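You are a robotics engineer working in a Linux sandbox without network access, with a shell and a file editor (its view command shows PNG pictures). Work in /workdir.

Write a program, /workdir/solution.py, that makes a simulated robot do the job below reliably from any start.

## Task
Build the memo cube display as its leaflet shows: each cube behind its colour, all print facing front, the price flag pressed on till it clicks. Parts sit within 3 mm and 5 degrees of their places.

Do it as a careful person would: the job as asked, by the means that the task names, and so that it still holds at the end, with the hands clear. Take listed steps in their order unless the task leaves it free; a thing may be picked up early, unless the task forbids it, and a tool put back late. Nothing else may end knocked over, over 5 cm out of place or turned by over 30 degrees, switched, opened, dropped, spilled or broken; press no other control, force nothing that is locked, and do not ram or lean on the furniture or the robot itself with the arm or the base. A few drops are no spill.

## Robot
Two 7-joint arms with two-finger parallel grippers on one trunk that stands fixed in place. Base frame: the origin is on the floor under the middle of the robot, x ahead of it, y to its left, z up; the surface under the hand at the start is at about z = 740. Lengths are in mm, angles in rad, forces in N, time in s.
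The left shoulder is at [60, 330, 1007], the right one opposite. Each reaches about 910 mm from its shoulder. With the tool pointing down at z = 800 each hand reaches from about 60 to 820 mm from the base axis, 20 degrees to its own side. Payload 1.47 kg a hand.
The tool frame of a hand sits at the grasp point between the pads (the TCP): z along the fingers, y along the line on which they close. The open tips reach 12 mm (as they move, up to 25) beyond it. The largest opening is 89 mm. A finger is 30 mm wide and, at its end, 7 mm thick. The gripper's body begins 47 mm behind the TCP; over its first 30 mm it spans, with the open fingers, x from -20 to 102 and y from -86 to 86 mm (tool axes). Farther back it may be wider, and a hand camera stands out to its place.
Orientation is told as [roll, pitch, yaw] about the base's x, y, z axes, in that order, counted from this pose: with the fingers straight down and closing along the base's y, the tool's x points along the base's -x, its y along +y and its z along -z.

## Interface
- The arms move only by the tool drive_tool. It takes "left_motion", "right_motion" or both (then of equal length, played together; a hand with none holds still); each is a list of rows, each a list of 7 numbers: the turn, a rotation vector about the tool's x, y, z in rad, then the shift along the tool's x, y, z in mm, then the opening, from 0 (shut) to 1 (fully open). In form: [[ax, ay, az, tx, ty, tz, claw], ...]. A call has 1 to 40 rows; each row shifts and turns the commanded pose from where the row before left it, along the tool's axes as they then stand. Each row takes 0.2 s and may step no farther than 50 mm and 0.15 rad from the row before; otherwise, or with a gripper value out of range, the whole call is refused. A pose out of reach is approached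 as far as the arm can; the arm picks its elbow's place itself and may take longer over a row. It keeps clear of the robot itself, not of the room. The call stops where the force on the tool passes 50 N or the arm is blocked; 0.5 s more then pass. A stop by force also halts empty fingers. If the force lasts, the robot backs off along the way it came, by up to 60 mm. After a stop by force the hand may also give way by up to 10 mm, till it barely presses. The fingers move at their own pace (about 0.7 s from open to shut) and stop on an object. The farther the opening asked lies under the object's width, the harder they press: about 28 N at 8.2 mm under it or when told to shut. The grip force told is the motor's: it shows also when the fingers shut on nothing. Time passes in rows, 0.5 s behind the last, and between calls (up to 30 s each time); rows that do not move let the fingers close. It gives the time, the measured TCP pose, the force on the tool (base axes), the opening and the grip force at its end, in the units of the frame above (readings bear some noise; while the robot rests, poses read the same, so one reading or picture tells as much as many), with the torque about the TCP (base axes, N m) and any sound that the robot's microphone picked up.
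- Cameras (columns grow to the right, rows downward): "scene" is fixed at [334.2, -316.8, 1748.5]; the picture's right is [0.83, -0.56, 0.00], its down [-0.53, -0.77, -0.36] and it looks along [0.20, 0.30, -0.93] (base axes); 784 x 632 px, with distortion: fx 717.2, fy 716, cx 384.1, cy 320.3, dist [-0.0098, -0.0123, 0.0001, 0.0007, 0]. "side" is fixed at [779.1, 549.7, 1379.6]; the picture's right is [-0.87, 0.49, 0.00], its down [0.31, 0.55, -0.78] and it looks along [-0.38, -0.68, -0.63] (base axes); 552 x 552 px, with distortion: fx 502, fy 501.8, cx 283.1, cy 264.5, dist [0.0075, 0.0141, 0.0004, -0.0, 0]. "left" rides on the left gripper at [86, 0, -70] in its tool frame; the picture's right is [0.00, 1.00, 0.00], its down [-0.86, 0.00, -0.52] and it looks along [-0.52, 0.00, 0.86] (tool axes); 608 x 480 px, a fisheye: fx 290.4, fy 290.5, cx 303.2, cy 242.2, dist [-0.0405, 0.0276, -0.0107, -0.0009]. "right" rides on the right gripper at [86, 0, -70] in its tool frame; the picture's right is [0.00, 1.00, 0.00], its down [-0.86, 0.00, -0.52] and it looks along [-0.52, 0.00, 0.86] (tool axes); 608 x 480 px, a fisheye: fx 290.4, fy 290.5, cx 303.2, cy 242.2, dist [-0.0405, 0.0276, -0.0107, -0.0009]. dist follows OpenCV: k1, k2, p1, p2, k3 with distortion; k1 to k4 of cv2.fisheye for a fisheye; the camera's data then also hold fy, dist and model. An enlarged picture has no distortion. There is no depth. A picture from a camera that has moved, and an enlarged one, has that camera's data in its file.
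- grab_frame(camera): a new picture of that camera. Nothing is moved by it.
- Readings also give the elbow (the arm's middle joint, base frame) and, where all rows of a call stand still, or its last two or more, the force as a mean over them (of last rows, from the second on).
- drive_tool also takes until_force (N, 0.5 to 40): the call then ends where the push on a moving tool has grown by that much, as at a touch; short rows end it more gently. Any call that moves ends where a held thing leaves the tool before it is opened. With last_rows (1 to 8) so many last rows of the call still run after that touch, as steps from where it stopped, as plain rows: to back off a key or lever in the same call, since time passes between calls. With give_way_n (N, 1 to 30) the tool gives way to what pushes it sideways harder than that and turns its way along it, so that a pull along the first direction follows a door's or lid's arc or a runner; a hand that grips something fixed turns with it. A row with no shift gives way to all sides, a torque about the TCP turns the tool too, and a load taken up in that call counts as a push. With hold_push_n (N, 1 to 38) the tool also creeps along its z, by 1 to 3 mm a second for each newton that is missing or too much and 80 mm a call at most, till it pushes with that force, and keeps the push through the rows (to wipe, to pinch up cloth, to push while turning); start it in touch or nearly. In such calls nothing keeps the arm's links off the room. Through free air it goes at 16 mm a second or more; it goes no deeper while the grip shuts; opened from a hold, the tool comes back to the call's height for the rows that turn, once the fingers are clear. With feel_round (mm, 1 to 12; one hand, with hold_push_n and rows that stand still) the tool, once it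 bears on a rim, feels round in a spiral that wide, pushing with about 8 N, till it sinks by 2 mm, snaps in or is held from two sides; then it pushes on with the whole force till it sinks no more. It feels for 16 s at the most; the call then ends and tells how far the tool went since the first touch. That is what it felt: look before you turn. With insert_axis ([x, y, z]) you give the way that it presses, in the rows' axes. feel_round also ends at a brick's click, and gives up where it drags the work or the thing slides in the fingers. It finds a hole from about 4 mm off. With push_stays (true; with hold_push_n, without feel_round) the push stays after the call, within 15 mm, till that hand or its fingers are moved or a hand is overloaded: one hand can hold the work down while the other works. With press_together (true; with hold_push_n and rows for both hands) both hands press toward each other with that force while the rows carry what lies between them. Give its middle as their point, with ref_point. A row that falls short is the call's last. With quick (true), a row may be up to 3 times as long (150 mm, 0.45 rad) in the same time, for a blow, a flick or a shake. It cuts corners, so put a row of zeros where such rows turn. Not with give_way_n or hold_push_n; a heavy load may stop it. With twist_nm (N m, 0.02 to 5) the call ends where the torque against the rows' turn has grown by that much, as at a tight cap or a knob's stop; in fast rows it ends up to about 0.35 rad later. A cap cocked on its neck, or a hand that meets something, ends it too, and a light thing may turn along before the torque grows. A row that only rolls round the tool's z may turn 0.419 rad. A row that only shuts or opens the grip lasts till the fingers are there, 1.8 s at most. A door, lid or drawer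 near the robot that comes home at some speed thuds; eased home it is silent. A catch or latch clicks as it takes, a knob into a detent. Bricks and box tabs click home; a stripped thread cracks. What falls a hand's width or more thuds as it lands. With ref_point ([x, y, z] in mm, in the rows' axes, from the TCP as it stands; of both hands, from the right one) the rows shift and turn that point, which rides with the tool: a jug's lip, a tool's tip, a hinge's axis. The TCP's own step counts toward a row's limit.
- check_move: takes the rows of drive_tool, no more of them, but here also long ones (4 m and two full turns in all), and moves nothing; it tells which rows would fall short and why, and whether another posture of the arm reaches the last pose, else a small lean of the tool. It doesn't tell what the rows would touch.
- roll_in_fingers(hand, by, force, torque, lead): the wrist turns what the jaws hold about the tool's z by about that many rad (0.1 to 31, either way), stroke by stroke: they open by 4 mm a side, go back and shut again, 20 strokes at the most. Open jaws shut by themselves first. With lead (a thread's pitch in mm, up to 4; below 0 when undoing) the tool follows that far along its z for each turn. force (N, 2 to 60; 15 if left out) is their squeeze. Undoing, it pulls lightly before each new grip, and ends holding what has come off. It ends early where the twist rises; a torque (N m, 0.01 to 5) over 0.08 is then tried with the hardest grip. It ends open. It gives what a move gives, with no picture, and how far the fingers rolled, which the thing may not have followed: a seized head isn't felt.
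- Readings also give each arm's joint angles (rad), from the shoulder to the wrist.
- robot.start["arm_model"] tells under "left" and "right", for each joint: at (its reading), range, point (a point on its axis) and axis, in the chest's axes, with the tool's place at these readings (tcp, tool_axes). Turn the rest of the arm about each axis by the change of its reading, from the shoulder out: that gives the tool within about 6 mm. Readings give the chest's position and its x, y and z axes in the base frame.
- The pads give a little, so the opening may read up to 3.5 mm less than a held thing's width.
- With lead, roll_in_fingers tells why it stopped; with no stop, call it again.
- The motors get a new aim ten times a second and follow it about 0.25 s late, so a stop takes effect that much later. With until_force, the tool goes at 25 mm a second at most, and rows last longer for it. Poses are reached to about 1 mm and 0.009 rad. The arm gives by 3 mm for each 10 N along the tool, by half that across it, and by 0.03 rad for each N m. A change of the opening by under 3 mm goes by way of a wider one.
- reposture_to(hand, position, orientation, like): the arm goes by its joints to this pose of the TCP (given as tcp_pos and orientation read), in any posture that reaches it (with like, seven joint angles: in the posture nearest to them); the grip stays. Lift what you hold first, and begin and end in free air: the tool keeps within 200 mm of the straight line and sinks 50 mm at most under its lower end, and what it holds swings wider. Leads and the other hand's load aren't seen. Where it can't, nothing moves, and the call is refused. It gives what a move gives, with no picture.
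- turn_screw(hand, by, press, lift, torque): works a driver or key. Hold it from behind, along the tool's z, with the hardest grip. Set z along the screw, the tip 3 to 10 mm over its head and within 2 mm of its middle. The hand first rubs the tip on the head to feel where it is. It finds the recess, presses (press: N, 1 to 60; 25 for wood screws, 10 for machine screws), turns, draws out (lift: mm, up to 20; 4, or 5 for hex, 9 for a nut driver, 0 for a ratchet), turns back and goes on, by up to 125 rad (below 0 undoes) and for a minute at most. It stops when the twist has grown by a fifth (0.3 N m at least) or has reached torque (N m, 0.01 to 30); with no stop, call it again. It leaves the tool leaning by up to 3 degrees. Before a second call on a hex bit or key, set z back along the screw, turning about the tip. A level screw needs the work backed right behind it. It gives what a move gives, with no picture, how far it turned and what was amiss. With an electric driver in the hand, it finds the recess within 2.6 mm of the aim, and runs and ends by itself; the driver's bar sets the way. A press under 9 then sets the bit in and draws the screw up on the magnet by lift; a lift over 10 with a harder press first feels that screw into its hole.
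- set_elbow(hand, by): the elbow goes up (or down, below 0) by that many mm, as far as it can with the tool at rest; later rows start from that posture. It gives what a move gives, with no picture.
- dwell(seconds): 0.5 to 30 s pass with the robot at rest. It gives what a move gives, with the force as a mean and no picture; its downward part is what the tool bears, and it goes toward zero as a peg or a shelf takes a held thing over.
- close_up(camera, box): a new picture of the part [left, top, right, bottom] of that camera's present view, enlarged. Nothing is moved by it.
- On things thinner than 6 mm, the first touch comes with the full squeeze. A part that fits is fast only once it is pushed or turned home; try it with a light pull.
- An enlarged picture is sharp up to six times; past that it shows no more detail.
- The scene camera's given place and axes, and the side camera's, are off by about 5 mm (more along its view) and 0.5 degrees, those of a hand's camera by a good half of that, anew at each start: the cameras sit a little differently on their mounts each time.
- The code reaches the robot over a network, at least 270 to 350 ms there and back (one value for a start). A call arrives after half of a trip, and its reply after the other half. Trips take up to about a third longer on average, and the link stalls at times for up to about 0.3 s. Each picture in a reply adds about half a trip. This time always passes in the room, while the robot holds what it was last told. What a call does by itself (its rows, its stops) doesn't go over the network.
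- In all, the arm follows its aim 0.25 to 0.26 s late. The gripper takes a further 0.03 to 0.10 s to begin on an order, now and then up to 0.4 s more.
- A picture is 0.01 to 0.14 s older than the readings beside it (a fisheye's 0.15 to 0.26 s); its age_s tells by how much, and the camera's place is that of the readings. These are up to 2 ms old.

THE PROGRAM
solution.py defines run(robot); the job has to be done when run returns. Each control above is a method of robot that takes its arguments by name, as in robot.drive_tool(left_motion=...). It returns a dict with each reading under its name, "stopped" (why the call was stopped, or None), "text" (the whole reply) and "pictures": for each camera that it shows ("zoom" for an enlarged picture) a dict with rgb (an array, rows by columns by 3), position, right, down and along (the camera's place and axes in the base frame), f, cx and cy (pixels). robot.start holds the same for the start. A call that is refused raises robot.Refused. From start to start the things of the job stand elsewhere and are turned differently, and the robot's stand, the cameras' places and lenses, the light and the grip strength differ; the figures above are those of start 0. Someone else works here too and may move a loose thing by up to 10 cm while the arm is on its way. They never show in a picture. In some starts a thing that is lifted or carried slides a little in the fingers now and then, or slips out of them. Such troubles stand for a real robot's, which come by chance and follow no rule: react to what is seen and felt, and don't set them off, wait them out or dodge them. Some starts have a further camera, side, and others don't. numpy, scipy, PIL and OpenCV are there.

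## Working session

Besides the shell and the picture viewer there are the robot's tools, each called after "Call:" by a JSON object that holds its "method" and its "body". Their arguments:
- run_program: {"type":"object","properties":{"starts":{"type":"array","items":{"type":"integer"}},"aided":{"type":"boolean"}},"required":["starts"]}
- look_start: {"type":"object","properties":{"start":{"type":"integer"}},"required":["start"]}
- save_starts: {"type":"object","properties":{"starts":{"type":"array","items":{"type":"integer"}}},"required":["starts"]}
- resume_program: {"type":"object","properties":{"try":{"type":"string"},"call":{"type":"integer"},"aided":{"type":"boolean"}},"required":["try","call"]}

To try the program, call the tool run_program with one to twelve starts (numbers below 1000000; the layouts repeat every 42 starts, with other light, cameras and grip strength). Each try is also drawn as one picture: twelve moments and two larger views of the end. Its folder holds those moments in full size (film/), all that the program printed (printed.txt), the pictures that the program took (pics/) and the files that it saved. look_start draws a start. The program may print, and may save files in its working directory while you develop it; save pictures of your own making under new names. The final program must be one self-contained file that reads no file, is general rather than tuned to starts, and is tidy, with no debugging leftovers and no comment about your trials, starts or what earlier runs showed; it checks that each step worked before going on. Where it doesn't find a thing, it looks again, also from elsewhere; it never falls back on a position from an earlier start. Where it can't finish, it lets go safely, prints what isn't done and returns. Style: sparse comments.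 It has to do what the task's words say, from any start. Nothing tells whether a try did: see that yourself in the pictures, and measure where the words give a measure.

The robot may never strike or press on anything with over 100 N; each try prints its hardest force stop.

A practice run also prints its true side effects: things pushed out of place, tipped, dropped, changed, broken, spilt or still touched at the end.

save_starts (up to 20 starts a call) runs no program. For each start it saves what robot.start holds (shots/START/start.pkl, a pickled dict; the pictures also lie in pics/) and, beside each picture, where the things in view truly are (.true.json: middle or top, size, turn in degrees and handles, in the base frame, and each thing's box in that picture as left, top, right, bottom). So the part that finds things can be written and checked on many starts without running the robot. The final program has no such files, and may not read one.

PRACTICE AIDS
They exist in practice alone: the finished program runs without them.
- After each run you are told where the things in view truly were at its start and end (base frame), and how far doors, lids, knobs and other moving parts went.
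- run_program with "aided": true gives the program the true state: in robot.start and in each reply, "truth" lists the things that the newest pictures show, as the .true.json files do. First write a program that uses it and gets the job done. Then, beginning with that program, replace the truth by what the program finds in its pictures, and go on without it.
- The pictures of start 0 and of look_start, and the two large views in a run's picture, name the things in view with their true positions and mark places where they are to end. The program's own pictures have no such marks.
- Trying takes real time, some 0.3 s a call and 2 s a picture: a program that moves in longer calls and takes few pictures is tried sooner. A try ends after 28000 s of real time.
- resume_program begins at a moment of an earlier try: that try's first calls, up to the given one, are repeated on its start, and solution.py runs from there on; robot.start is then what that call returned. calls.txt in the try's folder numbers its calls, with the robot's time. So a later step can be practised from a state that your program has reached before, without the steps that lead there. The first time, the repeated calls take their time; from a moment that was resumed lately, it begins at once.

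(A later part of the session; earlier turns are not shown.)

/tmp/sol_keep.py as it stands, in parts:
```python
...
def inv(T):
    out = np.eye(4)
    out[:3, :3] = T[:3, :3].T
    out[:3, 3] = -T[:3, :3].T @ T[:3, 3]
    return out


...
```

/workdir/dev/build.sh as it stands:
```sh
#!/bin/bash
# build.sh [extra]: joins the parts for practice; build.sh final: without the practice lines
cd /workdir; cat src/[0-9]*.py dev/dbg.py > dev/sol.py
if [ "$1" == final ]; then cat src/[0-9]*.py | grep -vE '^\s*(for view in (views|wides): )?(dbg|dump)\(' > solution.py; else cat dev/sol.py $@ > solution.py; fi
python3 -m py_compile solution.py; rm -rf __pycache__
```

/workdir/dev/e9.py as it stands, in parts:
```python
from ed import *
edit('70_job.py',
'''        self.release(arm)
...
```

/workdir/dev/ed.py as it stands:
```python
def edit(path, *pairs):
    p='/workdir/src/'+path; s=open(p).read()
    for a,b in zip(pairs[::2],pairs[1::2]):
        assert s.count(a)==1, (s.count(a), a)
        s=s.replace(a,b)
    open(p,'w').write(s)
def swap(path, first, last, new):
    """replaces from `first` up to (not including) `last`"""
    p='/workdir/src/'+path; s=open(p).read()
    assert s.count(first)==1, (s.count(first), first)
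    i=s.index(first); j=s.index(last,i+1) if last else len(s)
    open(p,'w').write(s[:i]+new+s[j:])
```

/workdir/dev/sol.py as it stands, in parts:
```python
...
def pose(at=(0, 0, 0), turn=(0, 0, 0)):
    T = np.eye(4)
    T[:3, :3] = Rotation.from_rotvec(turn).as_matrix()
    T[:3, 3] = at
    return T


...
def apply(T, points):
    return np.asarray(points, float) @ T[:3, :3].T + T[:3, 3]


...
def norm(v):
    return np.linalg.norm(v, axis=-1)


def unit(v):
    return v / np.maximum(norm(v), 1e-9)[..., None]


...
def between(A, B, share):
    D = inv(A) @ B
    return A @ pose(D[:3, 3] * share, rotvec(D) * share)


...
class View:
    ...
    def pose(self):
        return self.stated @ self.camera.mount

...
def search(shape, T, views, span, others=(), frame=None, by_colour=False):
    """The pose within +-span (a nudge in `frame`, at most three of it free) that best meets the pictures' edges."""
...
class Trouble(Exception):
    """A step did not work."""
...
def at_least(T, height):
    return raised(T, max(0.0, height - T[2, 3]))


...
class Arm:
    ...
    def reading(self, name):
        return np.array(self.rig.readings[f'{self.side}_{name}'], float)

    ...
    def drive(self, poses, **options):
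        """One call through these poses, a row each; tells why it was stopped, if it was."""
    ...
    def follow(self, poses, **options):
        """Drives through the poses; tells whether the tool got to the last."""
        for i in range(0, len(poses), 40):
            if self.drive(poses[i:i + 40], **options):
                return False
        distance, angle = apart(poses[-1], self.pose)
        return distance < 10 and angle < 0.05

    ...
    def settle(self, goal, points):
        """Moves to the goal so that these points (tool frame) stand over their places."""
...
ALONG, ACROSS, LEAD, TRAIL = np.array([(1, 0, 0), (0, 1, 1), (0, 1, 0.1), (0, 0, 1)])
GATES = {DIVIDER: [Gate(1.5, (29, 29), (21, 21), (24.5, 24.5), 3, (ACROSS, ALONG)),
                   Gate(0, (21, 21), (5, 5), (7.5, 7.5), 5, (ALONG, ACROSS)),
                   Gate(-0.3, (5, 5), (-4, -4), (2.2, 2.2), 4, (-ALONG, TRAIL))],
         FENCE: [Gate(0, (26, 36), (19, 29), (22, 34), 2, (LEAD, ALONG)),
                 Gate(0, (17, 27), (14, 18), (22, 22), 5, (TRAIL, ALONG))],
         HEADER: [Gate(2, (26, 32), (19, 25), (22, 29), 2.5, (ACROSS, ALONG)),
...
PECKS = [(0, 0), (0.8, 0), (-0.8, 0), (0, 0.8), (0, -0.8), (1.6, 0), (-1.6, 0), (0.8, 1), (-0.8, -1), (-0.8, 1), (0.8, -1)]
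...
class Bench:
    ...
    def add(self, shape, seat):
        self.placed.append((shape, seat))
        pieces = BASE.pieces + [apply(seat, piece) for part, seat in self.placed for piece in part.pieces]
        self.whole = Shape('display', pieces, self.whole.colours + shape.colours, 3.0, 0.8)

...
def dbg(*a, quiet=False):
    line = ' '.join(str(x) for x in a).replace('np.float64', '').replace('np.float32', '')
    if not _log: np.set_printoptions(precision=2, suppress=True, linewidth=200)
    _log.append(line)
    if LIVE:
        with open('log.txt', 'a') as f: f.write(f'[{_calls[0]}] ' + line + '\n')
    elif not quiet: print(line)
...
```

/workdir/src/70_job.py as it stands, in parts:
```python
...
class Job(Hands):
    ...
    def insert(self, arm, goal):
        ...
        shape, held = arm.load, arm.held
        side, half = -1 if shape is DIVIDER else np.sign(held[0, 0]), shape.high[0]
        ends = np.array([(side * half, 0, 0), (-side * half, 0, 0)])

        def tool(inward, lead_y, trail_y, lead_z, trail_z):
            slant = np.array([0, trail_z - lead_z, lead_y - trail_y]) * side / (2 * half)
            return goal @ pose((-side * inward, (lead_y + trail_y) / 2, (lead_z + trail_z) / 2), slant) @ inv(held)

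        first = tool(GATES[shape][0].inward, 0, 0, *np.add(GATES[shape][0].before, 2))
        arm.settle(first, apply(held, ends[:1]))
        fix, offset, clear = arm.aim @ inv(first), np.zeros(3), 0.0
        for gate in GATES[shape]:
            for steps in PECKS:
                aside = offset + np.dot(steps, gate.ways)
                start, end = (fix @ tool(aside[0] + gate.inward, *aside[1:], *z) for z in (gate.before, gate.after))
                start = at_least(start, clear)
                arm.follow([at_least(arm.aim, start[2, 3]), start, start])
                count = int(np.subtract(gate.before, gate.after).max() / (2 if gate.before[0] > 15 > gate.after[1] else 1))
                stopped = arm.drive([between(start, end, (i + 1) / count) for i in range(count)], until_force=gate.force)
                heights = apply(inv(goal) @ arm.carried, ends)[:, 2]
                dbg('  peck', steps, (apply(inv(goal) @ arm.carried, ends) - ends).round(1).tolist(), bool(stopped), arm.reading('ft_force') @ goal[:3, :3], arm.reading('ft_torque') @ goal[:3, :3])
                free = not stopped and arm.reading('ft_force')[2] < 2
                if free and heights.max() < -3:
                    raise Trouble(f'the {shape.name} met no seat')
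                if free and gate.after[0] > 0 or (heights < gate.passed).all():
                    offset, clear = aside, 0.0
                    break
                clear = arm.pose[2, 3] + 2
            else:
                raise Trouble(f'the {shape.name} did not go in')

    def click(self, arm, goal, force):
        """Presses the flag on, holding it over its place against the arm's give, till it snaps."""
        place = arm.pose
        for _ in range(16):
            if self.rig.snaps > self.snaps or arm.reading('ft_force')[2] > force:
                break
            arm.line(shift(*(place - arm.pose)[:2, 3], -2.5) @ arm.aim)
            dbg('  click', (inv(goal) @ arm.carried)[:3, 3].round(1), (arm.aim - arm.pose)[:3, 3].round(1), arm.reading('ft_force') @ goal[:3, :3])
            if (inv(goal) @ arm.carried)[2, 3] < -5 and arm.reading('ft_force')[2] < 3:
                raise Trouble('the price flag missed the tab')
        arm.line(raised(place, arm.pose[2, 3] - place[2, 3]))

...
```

```bash
cd /workdir && echo 137; dev/lg 027_start137 | grep -E "====|TROUBLE|\] base (left|right)|LOST|spot" | awk '/base (left|right)/{ s=$0; gsub(/[][]/," ",s); split(s,a," "); if (a[6]^2+a[7]^2>4) print; next} {print}' | cut -c1-140; dev/lg 027_start137 | awk '/==== pink/{p++} /==== header/{p=0} p>=2' | grep -vE "label|facing|carry|flips|hunt " | cut -c1-170 | head -50
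```

```text
137
[5] spot base 0.62 err [-0.6, -1.8, 2.8] -0 tilt 0
[43] ==== divider 66
[78] ==== divider 134
[98] LOST divider [ 508. -120.  853.] 0.0 stopped in row 7 (right hand): the held thing left the tool; the commanded pose is now the measure
[98] TROUBLE the divider slipped out of the fingers
[101] ==== divider 176
[153] base right 0.89 0.94 [-8.82  0.23 -0.  ] [-0.03  0.01  0.38]
[168] ==== divider 324
[205] ==== fence 383
[248] ==== yellow cube 456
[280] ==== blue cube 512
[314] ==== green cube 579
[346] ==== pink cube 636
[365] LOST pink cube [ 490. -115.  865.] 38.2 stopped in row 9 (left hand): the held thing left the tool; the commanded pose is now the meas
[365] TROUBLE the pink cube slipped out of the fingers
[368] ==== pink cube 674
[427] TROUBLE the pink cube did not go in
[443] base left 0.94 0.92 [ 2.23 -0.2   0.19] [ 0.06 -0.    0.07]
[443] ==== header 810
[480] ==== flag 878
[368] ==== pink cube 674
[382] hunted 0.76 err [-0.6, -0.3, 1.0] -0 tilt 0 0.0
[383] options [((0.6), 'l', [0.0, 0.0, 51.0], (50.6)), ((0.8), 'l', [0.0, 0.0, 51.0], (50.6)), ((1.5), 'l', [0.0, 0.0, 57.0], (50.6))]
[385] check 0.99 [-0.41 -0.27 -0.81] [-0.03  0.94  0.07]
[392] check 0.93 [0.09 0.16 0.01] [-0.01 -0.38  0.02]
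[393] grip 50.8 27.8 [-0.7  0.5  1. ] [ 0.02  0.58 -0.79] [-0.    0.11  0.04]
[396] base left 0.99 0.92 [ 0.01  0.05 -0.16] [ 0.04 -0.02 -0.01]
[397] in hand 0.99 [ 0.54 -0.11 -0.2 ] [ 0.15 -0.9  -0.01] err [-0.7, -0.2, -0.4] -0 tilt 0
[403]   peck (0, 0) [[0.6, -1.1, 26.1], [0.6, -1.1, 26.1]] False [-0.76 -0.06 -1.4 ] [-0.01  0.07  0.01]
[405]   peck (0, 0) [[0.2, -1.2, 17.8], [0.2, -1.2, 17.8]] False [ 0.8   0.41 -1.3 ] [ 0.01 -0.02 -0.04]
[407]   peck (0, 0) [[0.1, -1.3, 5.8], [0.1, -1.3, 5.7]] True [0.31 0.05 0.2 ] [ 0.06 -0.03  0.03]
[409]   peck (0.8, 0) [[-1.0, -1.0, 5.9], [-1.0, -1.0, 5.7]] True [ 0.1  -0.62  0.2 ] [ 0.01 -0.05 -0.01]
[411]   peck (-0.8, 0) [[0.1, -1.2, 5.6], [0.1, -1.2, 5.7]] True [-0.77  0.62 -0.9 ] [ 0.06 -0.03 -0.03]
[413]   peck (0, 0.8) [[0.3, -0.0, 5.9], [0.3, -0.0, 5.7]] True [-0.17 -0.54  0.1 ] [ 0.01 -0.    0.02]
[415]   peck (0, -0.8) [[-0.1, -1.1, 5.5], [-0.1, -1.1, 5.6]] True [-0.51  1.2  -0.3 ] [ 0.02 -0.02 -0.05]
[417]   peck (1.6, 0) [[-1.7, -0.8, 5.7], [-1.7, -0.8, 5.4]] True [ 0.32 -0.17  0.8 ] [ 0.   -0.04  0.01]
[419]   peck (-1.6, 0) [[0.1, -1.2, 5.6], [0.1, -1.2, 5.5]] True [-1.26  0.25  0.2 ] [ 0.    0.01 -0.01]
[421]   peck (0.8, 1) [[-1.4, -0.3, 5.8], [-1.4, -0.4, 5.5]] True [-0.95  0.75  1.7 ] [0.   0.   0.01]
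[423]   peck (-0.8, -1) [[0.1, -1.3, 5.8], [0.1, -1.3, 5.8]] True [-0.49  3.12  1.6 ] [ 0.03 -0.05 -0.08]
[425]   peck (-0.8, 1) [[0.2, -0.5, 5.6], [0.2, -0.6, 5.5]] True [-0.54  0.17  0.2 ] [-0.01  0.04 -0.  ]
[427]   peck (0.8, -1) [[-1.7, -1.3, 5.6], [-1.7, -1.3, 5.3]] True [-0.56  2.18  1.  ] [ 0.02 -0.06 -0.08]
[427] TROUBLE the pink cube did not go in
[429] base left 0.93 0.88 [ 0.04 -0.1  -0.01] [-0.    0.02 -0.03]
[430] in hand 1.0 [ 1.02 -0.29 -5.47] [-0.02 -0.98 -0.1 ] err [-0.2, -0.4, -0.3] -0 tilt 0
[436]   peck (0, 0) [[-0.0, -1.7, 26.1], [-0.0, -1.6, 26.1]] False [-1.21  0.39 -0.6 ] [-0.01  0.02  0.02]
[438]   peck (0, 0) [[-0.8, -1.3, 17.5], [-0.8, -1.2, 17.5]] False [-0.17 -0.32 -0.2 ] [-0.04 -0.01  0.01]
[440]   peck (0, 0) [[1.9, -0.5, 0.2], [1.9, -0.4, 0.8]] True [-6.58  0.54  1.11] [-0.02  0.13  0.07]
[443] base left 0.94 0.92 [ 2.23 -0.2   0.19] [ 0.06 -0.    0.07]
[443] placed 0.98 [ 1.12 -0.41 -0.27] [-0.01 -1.73  0.02] err [-0.6, -0.6, -0.1] -0 tilt 0
```

```bash
cd /workdir && echo 130; dev/lg 027_start130 | grep -B7 -A12 "hand met" | grep -vE "label|facing|carry|flips|hunt " | cut -c1-170; dev/lg 027_start130 | grep -B16 -A7 "did not go in" | cut -c1-130; echo 142;  dev/lg 027_start142 | grep -B15 -A7 "did not go in" | cut -c1-130
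```

```text
130
[194] base left 0.96 0.89 [ 0.41 -0.84  0.16] [ 0.13  0.13 -0.2 ]
[194] placed 0.91 [0.35 0.29 0.39] [ 1.53 -0.06 -0.08] err [-0.2, -0.1, 0.5] -0 tilt 0
[194] ==== yellow cube 385
[201] inspect yellow cube 0.71 err [-0.5, 0.1, -0.1] -0 tilt 0
[202] options [((0.6), 'l', [0.0, 0.0, 51.0], (50.6)), ((1.9), 'l', [0.0, 0.0, 57.0], (50.6)), ((2.8), 'l', [0.0, 0.0, 62.0], (50.6))]
[204] check 1.0 [ 0.15 -0.07  0.02] [ 0.43  0.09 -0.08]
[209] TROUBLE the left hand met something
[212] ==== yellow cube 424
[220] inspect yellow cube 0.65 err [0.0, -0.2, 0.8] -0 tilt 0
[221] options [((6.1), 'l', [-3.0, 0.0, 52.0], (50.6)), ((8.9), 'l', [-7.0, 0.0, 53.0], (50.6)), ((9.9), 'l', [-3.0, 0.0, 58.0], (50.6))]
[223] check 0.99 [ 0.7   0.47 -0.87] [-0.12 -0.42 -0.07]
[229] check 0.99 [-0.12 -0.27  0.03] [ 0.13  0.52 -0.01]
[230] grip 50.7 27.9 [ 0.  -0.6  0.1] [ 0.15 -0.85 -0.05] [ 0.11 -0.17 -0.01]
[233] base left 0.99 0.88 [-0.3  -0.41  0.05] [ 0.02  0.13 -0.19]
[234] in hand 0.99 [-0.03  0.21  0.58] [ 0.1   0.21 -0.04] err [-0.5, 0.1, -0.1] -0 tilt 1
[240]   peck (0, 0) [[-0.1, 2.0, 26.3], [-0.1, 1.8, 26.3]] False [ 0.17 -0.26 -1.  ] [-0.01 -0.   -0.03]
[242]   peck (0, 0) [[-0.0, 2.1, 24.1], [-0.0, 1.9, 24.1]] True [-0.03  0.51 -0.1 ] [ 0.03 -0.05  0.01]
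[230] grip 50.7 27.9 [ 0.  -0.6  0.1] [ 0.15 -0.85 -0.05] [ 0.11 -0.17 -0.01]
[231] carry 880
[233] base left 0.99 0.88 [-0.3  -0.41  0.05] [ 0.02  0.13 -0.19]
[234] in hand 0.99 [-0.03  0.21  0.58] [ 0.1   0.21 -0.04] err [-0.5, 0.1, -0.1] -0 tilt 1
[240]   peck (0, 0) [[-0.1, 2.0, 26.3], [-0.1, 1.8, 26.3]] False [ 0.17 -0.26 -1.  ] [-0.01 -0.   -0.03]
[242]   peck (0, 0) [[-0.0, 2.1, 24.1], [-0.0, 1.9, 24.1]] True [-0.03  0.51 -0.1 ] [ 0.03 -0.05  0.01]
[244]   peck (0.8, 0) [[-0.4, 3.2, 24.1], [-0.4, 3.1, 24.1]] True [ 0.05 -0.19 -0.1 ] [ 0.06 -0.06  0.01]
[246]   peck (-0.8, 0) [[-0.5, 0.7, 23.4], [-0.5, 0.5, 23.4]] True [-0.15  0.99 -0.4 ] [-0.04 -0.02  0.01]
[248]   peck (0, 0.8) [[-0.5, 3.1, 24.2], [-0.5, 3.0, 24.2]] True [-0.61  0.36  0.3 ] [ 0.03 -0.04  0.01]
[250]   peck (0, -0.8) [[-1.9, 2.3, 24.1], [-1.9, 2.2, 24.1]] True [0.17 0.15 0.3 ] [ 0.07 -0.01  0.04]
[252]   peck (1.6, 0) [[-0.9, 4.1, 24.2], [-0.9, 4.0, 24.2]] True [-0.44  0.09 -0.  ] [ 0.05 -0.01  0.  ]
[254]   peck (-1.6, 0) [[-1.9, 0.9, 24.0], [-1.9, 0.8, 23.9]] True [ 0.17  0.15 -0.2 ] [0.07 0.04 0.02]
[256]   peck (0.8, 1) [[-0.2, 2.9, 24.3], [-0.2, 2.7, 24.3]] True [-0.32  0.02  0.2 ] [ 0.03 -0.03  0.01]
[258]   peck (-0.8, -1) [[-2.7, 1.4, 23.9], [-2.7, 1.3, 23.8]] True [ 1.05 -0.45  0.4 ] [ 0.04 -0.01 -0.02]
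[260]   peck (-0.8, 1) [[-0.8, 1.7, 24.3], [-0.8, 1.5, 24.3]] True [ 0.34 -0.12  0.  ] [0.03 0.01 0.  ]
[262]   peck (0.8, -1) [[-3.5, 3.5, 24.0], [-3.5, 3.3, 24.0]] True [-0.33  1.26  0.4 ] [ 0.02 -0.07  0.01]
[262] TROUBLE the yellow cube did not go in
[262] carry 815
[264] base left 0.98 0.87 [-0.24 -0.18 -0.38] [0.05 0.12 0.01]
[265] in hand 1.0 [-0.44 -0.19 -0.66] [ 0.02  0.83 -0.27] err [-1.0, -0.2, -0.1] -0 tilt 0
[270]   peck (0, 0) [[1.2, -2.3, 26.3], [1.2, -2.2, 26.2]] False [ 0.51  0.44 -0.9 ] [ 0.   -0.04 -0.  ]
[272]   peck (0, 0) [[1.0, -1.4, 17.3], [1.0, -1.5, 17.5]] False [-0.42  1.23 -1.6 ] [ 0.14  0.03 -0.02]
[274]   peck (0, 0) [[-0.0, -0.6, -0.2], [-0.0, -0.6, -0.4]] True [0.67 0.59 0.1 ] [ 0.01 -0.02 -0.01]
[277] base left 0.94 0.93 [ 0.41 -0.15  0.16] [ 0.02 -0.18 -0.02]
142
[99] in hand 0.75 [ 0.38 -0.16 -0.39] [ 0.04 -0.53  0.15] err [-0.4, 0.2, 0.7] 0 tilt 0
[99] facing divider [0.64 0.07]
[104]   peck (0, 0) [[1.2, -0.5, 21.5], [1.2, -0.4, 21.7]] False [ 0.17  0.15 -0.  ] [0.01 0.03 0.02]
[106]   peck (0, 0) [[1.2, -0.8, 5.8], [1.2, -0.8, 6.0]] False [ 0.48  0.12 -0.4 ] [ 0.    0.02 -0.  ]
[108]   peck (0, 0) [[0.7, -0.6, 3.0], [0.7, -0.4, 3.1]] True [-0.63  0.04  0.6 ] [-0.03 -0.03  0.  ]
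[110]   peck (0.8, 0) [[0.1, -0.9, 2.6], [0.1, -0.7, 2.8]] True [ 0.83 -0.82  0.7 ] [-0.03 -0.08  0.02]
[112]   peck (-0.8, 0) [[-0.2, -0.8, 3.0], [-0.2, -0.8, 3.1]] True [ 0.05 -0.19  0.9 ] [ 0.02 -0.01 -0.01]
[114]   peck (0, 0.8) [[-0.0, -0.8, 2.8], [-0.0, -0.1, 2.9]] True [-0.41 -0.41  0.6 ] [ 0.02 -0.01 -0.  ]
[116]   peck (0, -0.8) [[0.0, -0.2, 2.9], [0.0, -0.9, 2.9]] True [0.41 0.   0.9 ] [-0.01 -0.03  0.02]
[118]   peck (1.6, 0) [[-0.1, -0.7, 2.7], [-0.1, -0.6, 3.1]] True [2.57 0.87 0.1 ] [ 0.01 -0.15 -0.03]
[120]   peck (-1.6, 0) [[0.7, -1.0, 5.2], [0.7, -0.9, 4.8]] True [-2.04 -0.11  1.4 ] [-0.02  0.    0.  ]
[122]   peck (0.8, 1) [[-1.0, -0.8, 3.0], [-1.0, 0.2, 3.0]] True [ 0.13 -1.31  0.8 ] [-0.   -0.03 -0.13]
[124]   peck (-0.8, -1) [[0.5, -0.8, 5.2], [0.5, -1.3, 5.1]] True [-1.03  1.59  1.2 ] [0.03 0.02 0.01]
[126]   peck (-0.8, 1) [[0.2, -0.8, 4.4], [0.2, 0.2, 4.4]] True [ 1.07 -0.55  0.6 ] [-0.01  0.02 -0.04]
[128]   peck (0.8, -1) [[-1.0, -0.4, 2.8], [-1.0, -0.8, 2.8]] True [0.46 0.22 1.1 ] [ 0.01 -0.05 -0.02]
[128] TROUBLE the divider did not go in
[128] carry 815
[130] base right 0.82 0.84 [-0.17  1.39  0.11] [0. 0. 0.]
[131] base left 0.89 0.86 [ 0.19 -0.02 -0.05] [-0.02  0.   -0.19]
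[132] in hand 0.68 [-1.61  0.06 -1.41] [0.02 2.52 0.22] err [0.3, -1.4, 0.3] -0 tilt 3
[132] facing divider [0.42 0.06]
[138]   peck (0, 0) [[2.0, 0.2, 21.5], [2.0, 0.5, 21.7]] False [ 0.15 -0.17 -1.  ] [-0.01  0.01 -0.02]
[140]   peck (0, 0) [[-0.8, 0.1, 5.7], [-0.8, 0.6, 5.8]] False [-0.99 -0.15 -0.5 ] [-0.05 -0.    0.03]
```

```bash
cd /workdir && dev/lg 027_start137 | awk '/^\[98\]/{p=1} /^\[154\]/{p=0} p' | cut -c1-170 | head -40; cat dev/t14.py
```

```text
[98] LOST divider [ 508. -120.  853.] 0.0 stopped in row 7 (right hand): the held thing left the tool; the commanded pose is now the measured one
[98] TROUBLE the divider slipped out of the fingers
[101] ==== divider 176
[108] hunt divider err [0.3, 0.3, 0.4] 109 tilt 83 82.0
[114] flips [(0.61), (0.65), (0.8), (0.67)]
[114] hunted 0.8 err [0.6, 0.0, -0.1] -71 tilt 83 84.0
[115] options [((43.5), 'l', [-24.0, -23.0, 17.0], 33), ((46.6), 'r', [-24.0, -23.0, 17.0], 33), ((55.9), 'r', [-24.0, -23.0, 17.0], 33)]
[119] check 1.0 [-0.04 -0.87 -0.52] [-0.05 -0.3   0.54]
[123] check 0.98 [0.06 0.13 0.07] [ 0.12 -0.05  0.23]
[124] grip 32.8 27.5 [-0.8 -0.6  3.6] [-0.57 -0.72  1.27] [-0.16 -0.12 -0.05]
[127] through left [ 0.2   0.03  0.04  2.37  1.75  1.41 -0.85] [ 121.1  314.8 1299.2]
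[128] through left [0.18 0.03 0.07 2.37 1.75 1.41 2.29] [ 120.9  315.2 1297.2]
[128] options [((11.2), 'r', [12.0, 0.0, 39.0], (3.0)), ((11.4), 'r', [12.0, 0.0, 39.0], (3.0)), ((13.1), 'r', [16.0, 0.0, 41.0], (3.0))]
[134] shown 0.97 [ 1.85  1.88 -0.51] [ 0.75 -0.29  0.  ] err [-0.4, -0.1, -0.5] 0 tilt 1
[136] check 0.99 [ 0.06  0.38 -0.04] [0.11 0.01 0.1 ]
[142] check 0.98 [ 0.04 -0.19  0.  ] [-0.   -0.   -0.18]
[143] grip 2.8 25.4 [0.  1.6 0.7] [ 0.25 -0.07  0.38] [-0.04  0.28  0.07]
[148] through left [-0.04 -0.26  0.29  2.04  0.08  1.35  0.23] [  34.4  313.4 1304.4]
[149] carry 815
[150] post 2.0 [231.  -1. 974.] -0.52 24
[153] base right 0.89 0.94 [-8.82  0.23 -0.  ] [-0.03  0.01  0.38]
import glob,re,collections
rows=[]
for f in sorted(glob.glob('/workdir/runs/0[12][0-9]_start*/log.txt')):
    run=f.split('/')[-2]
    if int(run[:3])<16: continue
    name=None;cost=None;st=True
    for l in open(f):
        if m:=re.search(r'==== (.*) \d+',l): name=m[1]
        if 'hunted' in l: st=False
        if 'inspect' in l: st=True
        if m:=re.search(r"options \[\(\(?([\d.]+)\)?, '(.)', (\[.*?\])",l): cost=float(m[1]); g=m[3]
        if cost is not None and st and re.search(r'\] grip |met something|touched',l):
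            k='grip' if '] grip' in l else 'touch' if 'touched' in l else 'MET'
            if cost>6 or k!='grip': rows.append((name,cost,k,run,g))
            if k!='touch': cost=None
for r in sorted(rows,key=lambda r:(r[0].split()[-1],r[1])): 
    if 'fence' not in r[0] or r[1]>12 or r[2]!='grip': print(*r)
```

```bash
cd /workdir/dev && cat > t21.py <<'E'
# pecks per insertion
import glob,re,collections,sys,numpy as np
S=collections.defaultdict(list); T=collections.Counter()
for f in sorted(glob.glob(f'/workdir/runs/{sys.argv[1]}/log.txt')):
    n=0;name=None
    for l in open(f):
        if m:=re.search(r'==== (.*) \d+',l):
            if n: S[name].append(n)
            name=m[1].split()[-1]; n=0
        n+='peck' in l
        if 'TROUBLE' in l: T[re.sub(r'\w+ cube','cube',l.split('TROUBLE')[1].strip())]+=1
    if n: S[name].append(n)
for k,v in S.items(): print(k,len(v),'mean',round(np.mean(v),2),'90%',np.percentile(v,90),'max',max(v))
print(T.most_common())
E
python3 t21.py '02[0467]_*'; python3 - <<'E'
from ed import *
swap('70_job.py', "        first = tool(GATES[shape][0].inward", "    def click(self",
'''        first = tool(GATES[shape][0].inward, 0, 0, *np.add(GATES[shape][0].before, 2))
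        arm.settle(first, apply(held, ends[:1]))
        fix, offset, drift, clear = arm.aim @ inv(first), np.zeros(3), np.zeros(3), 0.0
        miss = np.zeros(3)
        for gate in GATES[shape]:
            last, way = gate.after[0] < 0, unit(gate.ways[0])
            for steps in PECKS:
                if not last and norm(arm.reading('ft_force')[:2]) < 2:
                    drift += 0.6 * way * (way @ miss)
                aside = offset + np.dot(steps, gate.ways) + gate.inward * ALONG
                start, end = (fix @ tool(*aside - drift, *z) for z in (gate.before, gate.after))
                start = at_least(start, clear)
                arm.follow([at_least(arm.aim, start[2, 3]), start, start])
                count = int(np.subtract(gate.before, gate.after).max() / (2 if gate.before[0] > 15 > gate.after[1] else 1))
                stopped = arm.drive([between(start, end, (i + 1) / count) for i in range(count)], until_force=gate.force)
                along, across, heights = (apply(inv(goal) @ arm.carried, ends) - ends).T
                miss = np.array([-side * along.mean(), *across]) - aside
                dbg('  peck', steps, (apply(inv(goal) @ arm.carried, ends) - ends).round(1).tolist(), bool(stopped), arm.reading('ft_force') @ goal[:3, :3], 'miss', miss.round(1), drift.round(1))
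                free = not stopped and arm.reading('ft_force')[2] < 2
                if free and heights.max() < -3:
                    raise Trouble(f'the {shape.name} met no seat')
                if free and not last or (heights < gate.passed).all():
                    offset, clear = aside - gate.inward * ALONG, 0.0
                    break
                clear = arm.pose[2, 3] + 2
            else:
                raise Trouble(f'the {shape.name} did not go in')

''')
E
cd .. && dev/build.sh && sed -n '/def insert/,/def click/p' src/70_job.py | head -14
```

```text
divider 144 mean 3.31 90% 4.0 max 16
fence 48 mean 2.6 90% 4.0 max 9
cube 188 mean 3.46 90% 3.0 max 19
header 46 mean 3.3 90% 5.0 max 6
flag 46 mean 2.02 90% 3.5 max 14
[('the cube has moved', 9), ('the divider slipped out of the fingers', 9), ('the cube slipped out of the fingers', 8), ('the left hand met something', 6), ('the fence rests on a wall', 5), ('the cube did not go in', 4), ('the flag did not go in', 3), ('the right hand met something', 2), ('the base is not where it was', 2), ('the header was not found', 1), ('the header slipped out of the fingers', 1), ('the left hand did not get to [102. 295. 945.]', 1), ('the fence does not sit right', 1), ('the fence was not found', 1), ('the divider did not go in', 1)]
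    def insert(self, arm, goal):
        """Takes the part through its gates, lifting it and trying beside where it meets a rim."""
        shape, held = arm.load, arm.held
        side, half = -1 if shape is DIVIDER else np.sign(held[0, 0]), shape.high[0]
        ends = np.array([(side * half, 0, 0), (-side * half, 0, 0)])

        def tool(inward, lead_y, trail_y, lead_z, trail_z):
            slant = np.array([0, trail_z - lead_z, lead_y - trail_y]) * side / (2 * half)
            return goal @ pose((-side * inward, (lead_y + trail_y) / 2, (lead_z + trail_z) / 2), slant) @ inv(held)

        first = tool(GATES[shape][0].inward, 0, 0, *np.add(GATES[shape][0].before, 2))
        arm.settle(first, apply(held, ends[:1]))
        fix, offset, drift, clear = arm.aim @ inv(first), np.zeros(3), np.zeros(3), 0.0
        miss = np.zeros(3)
```

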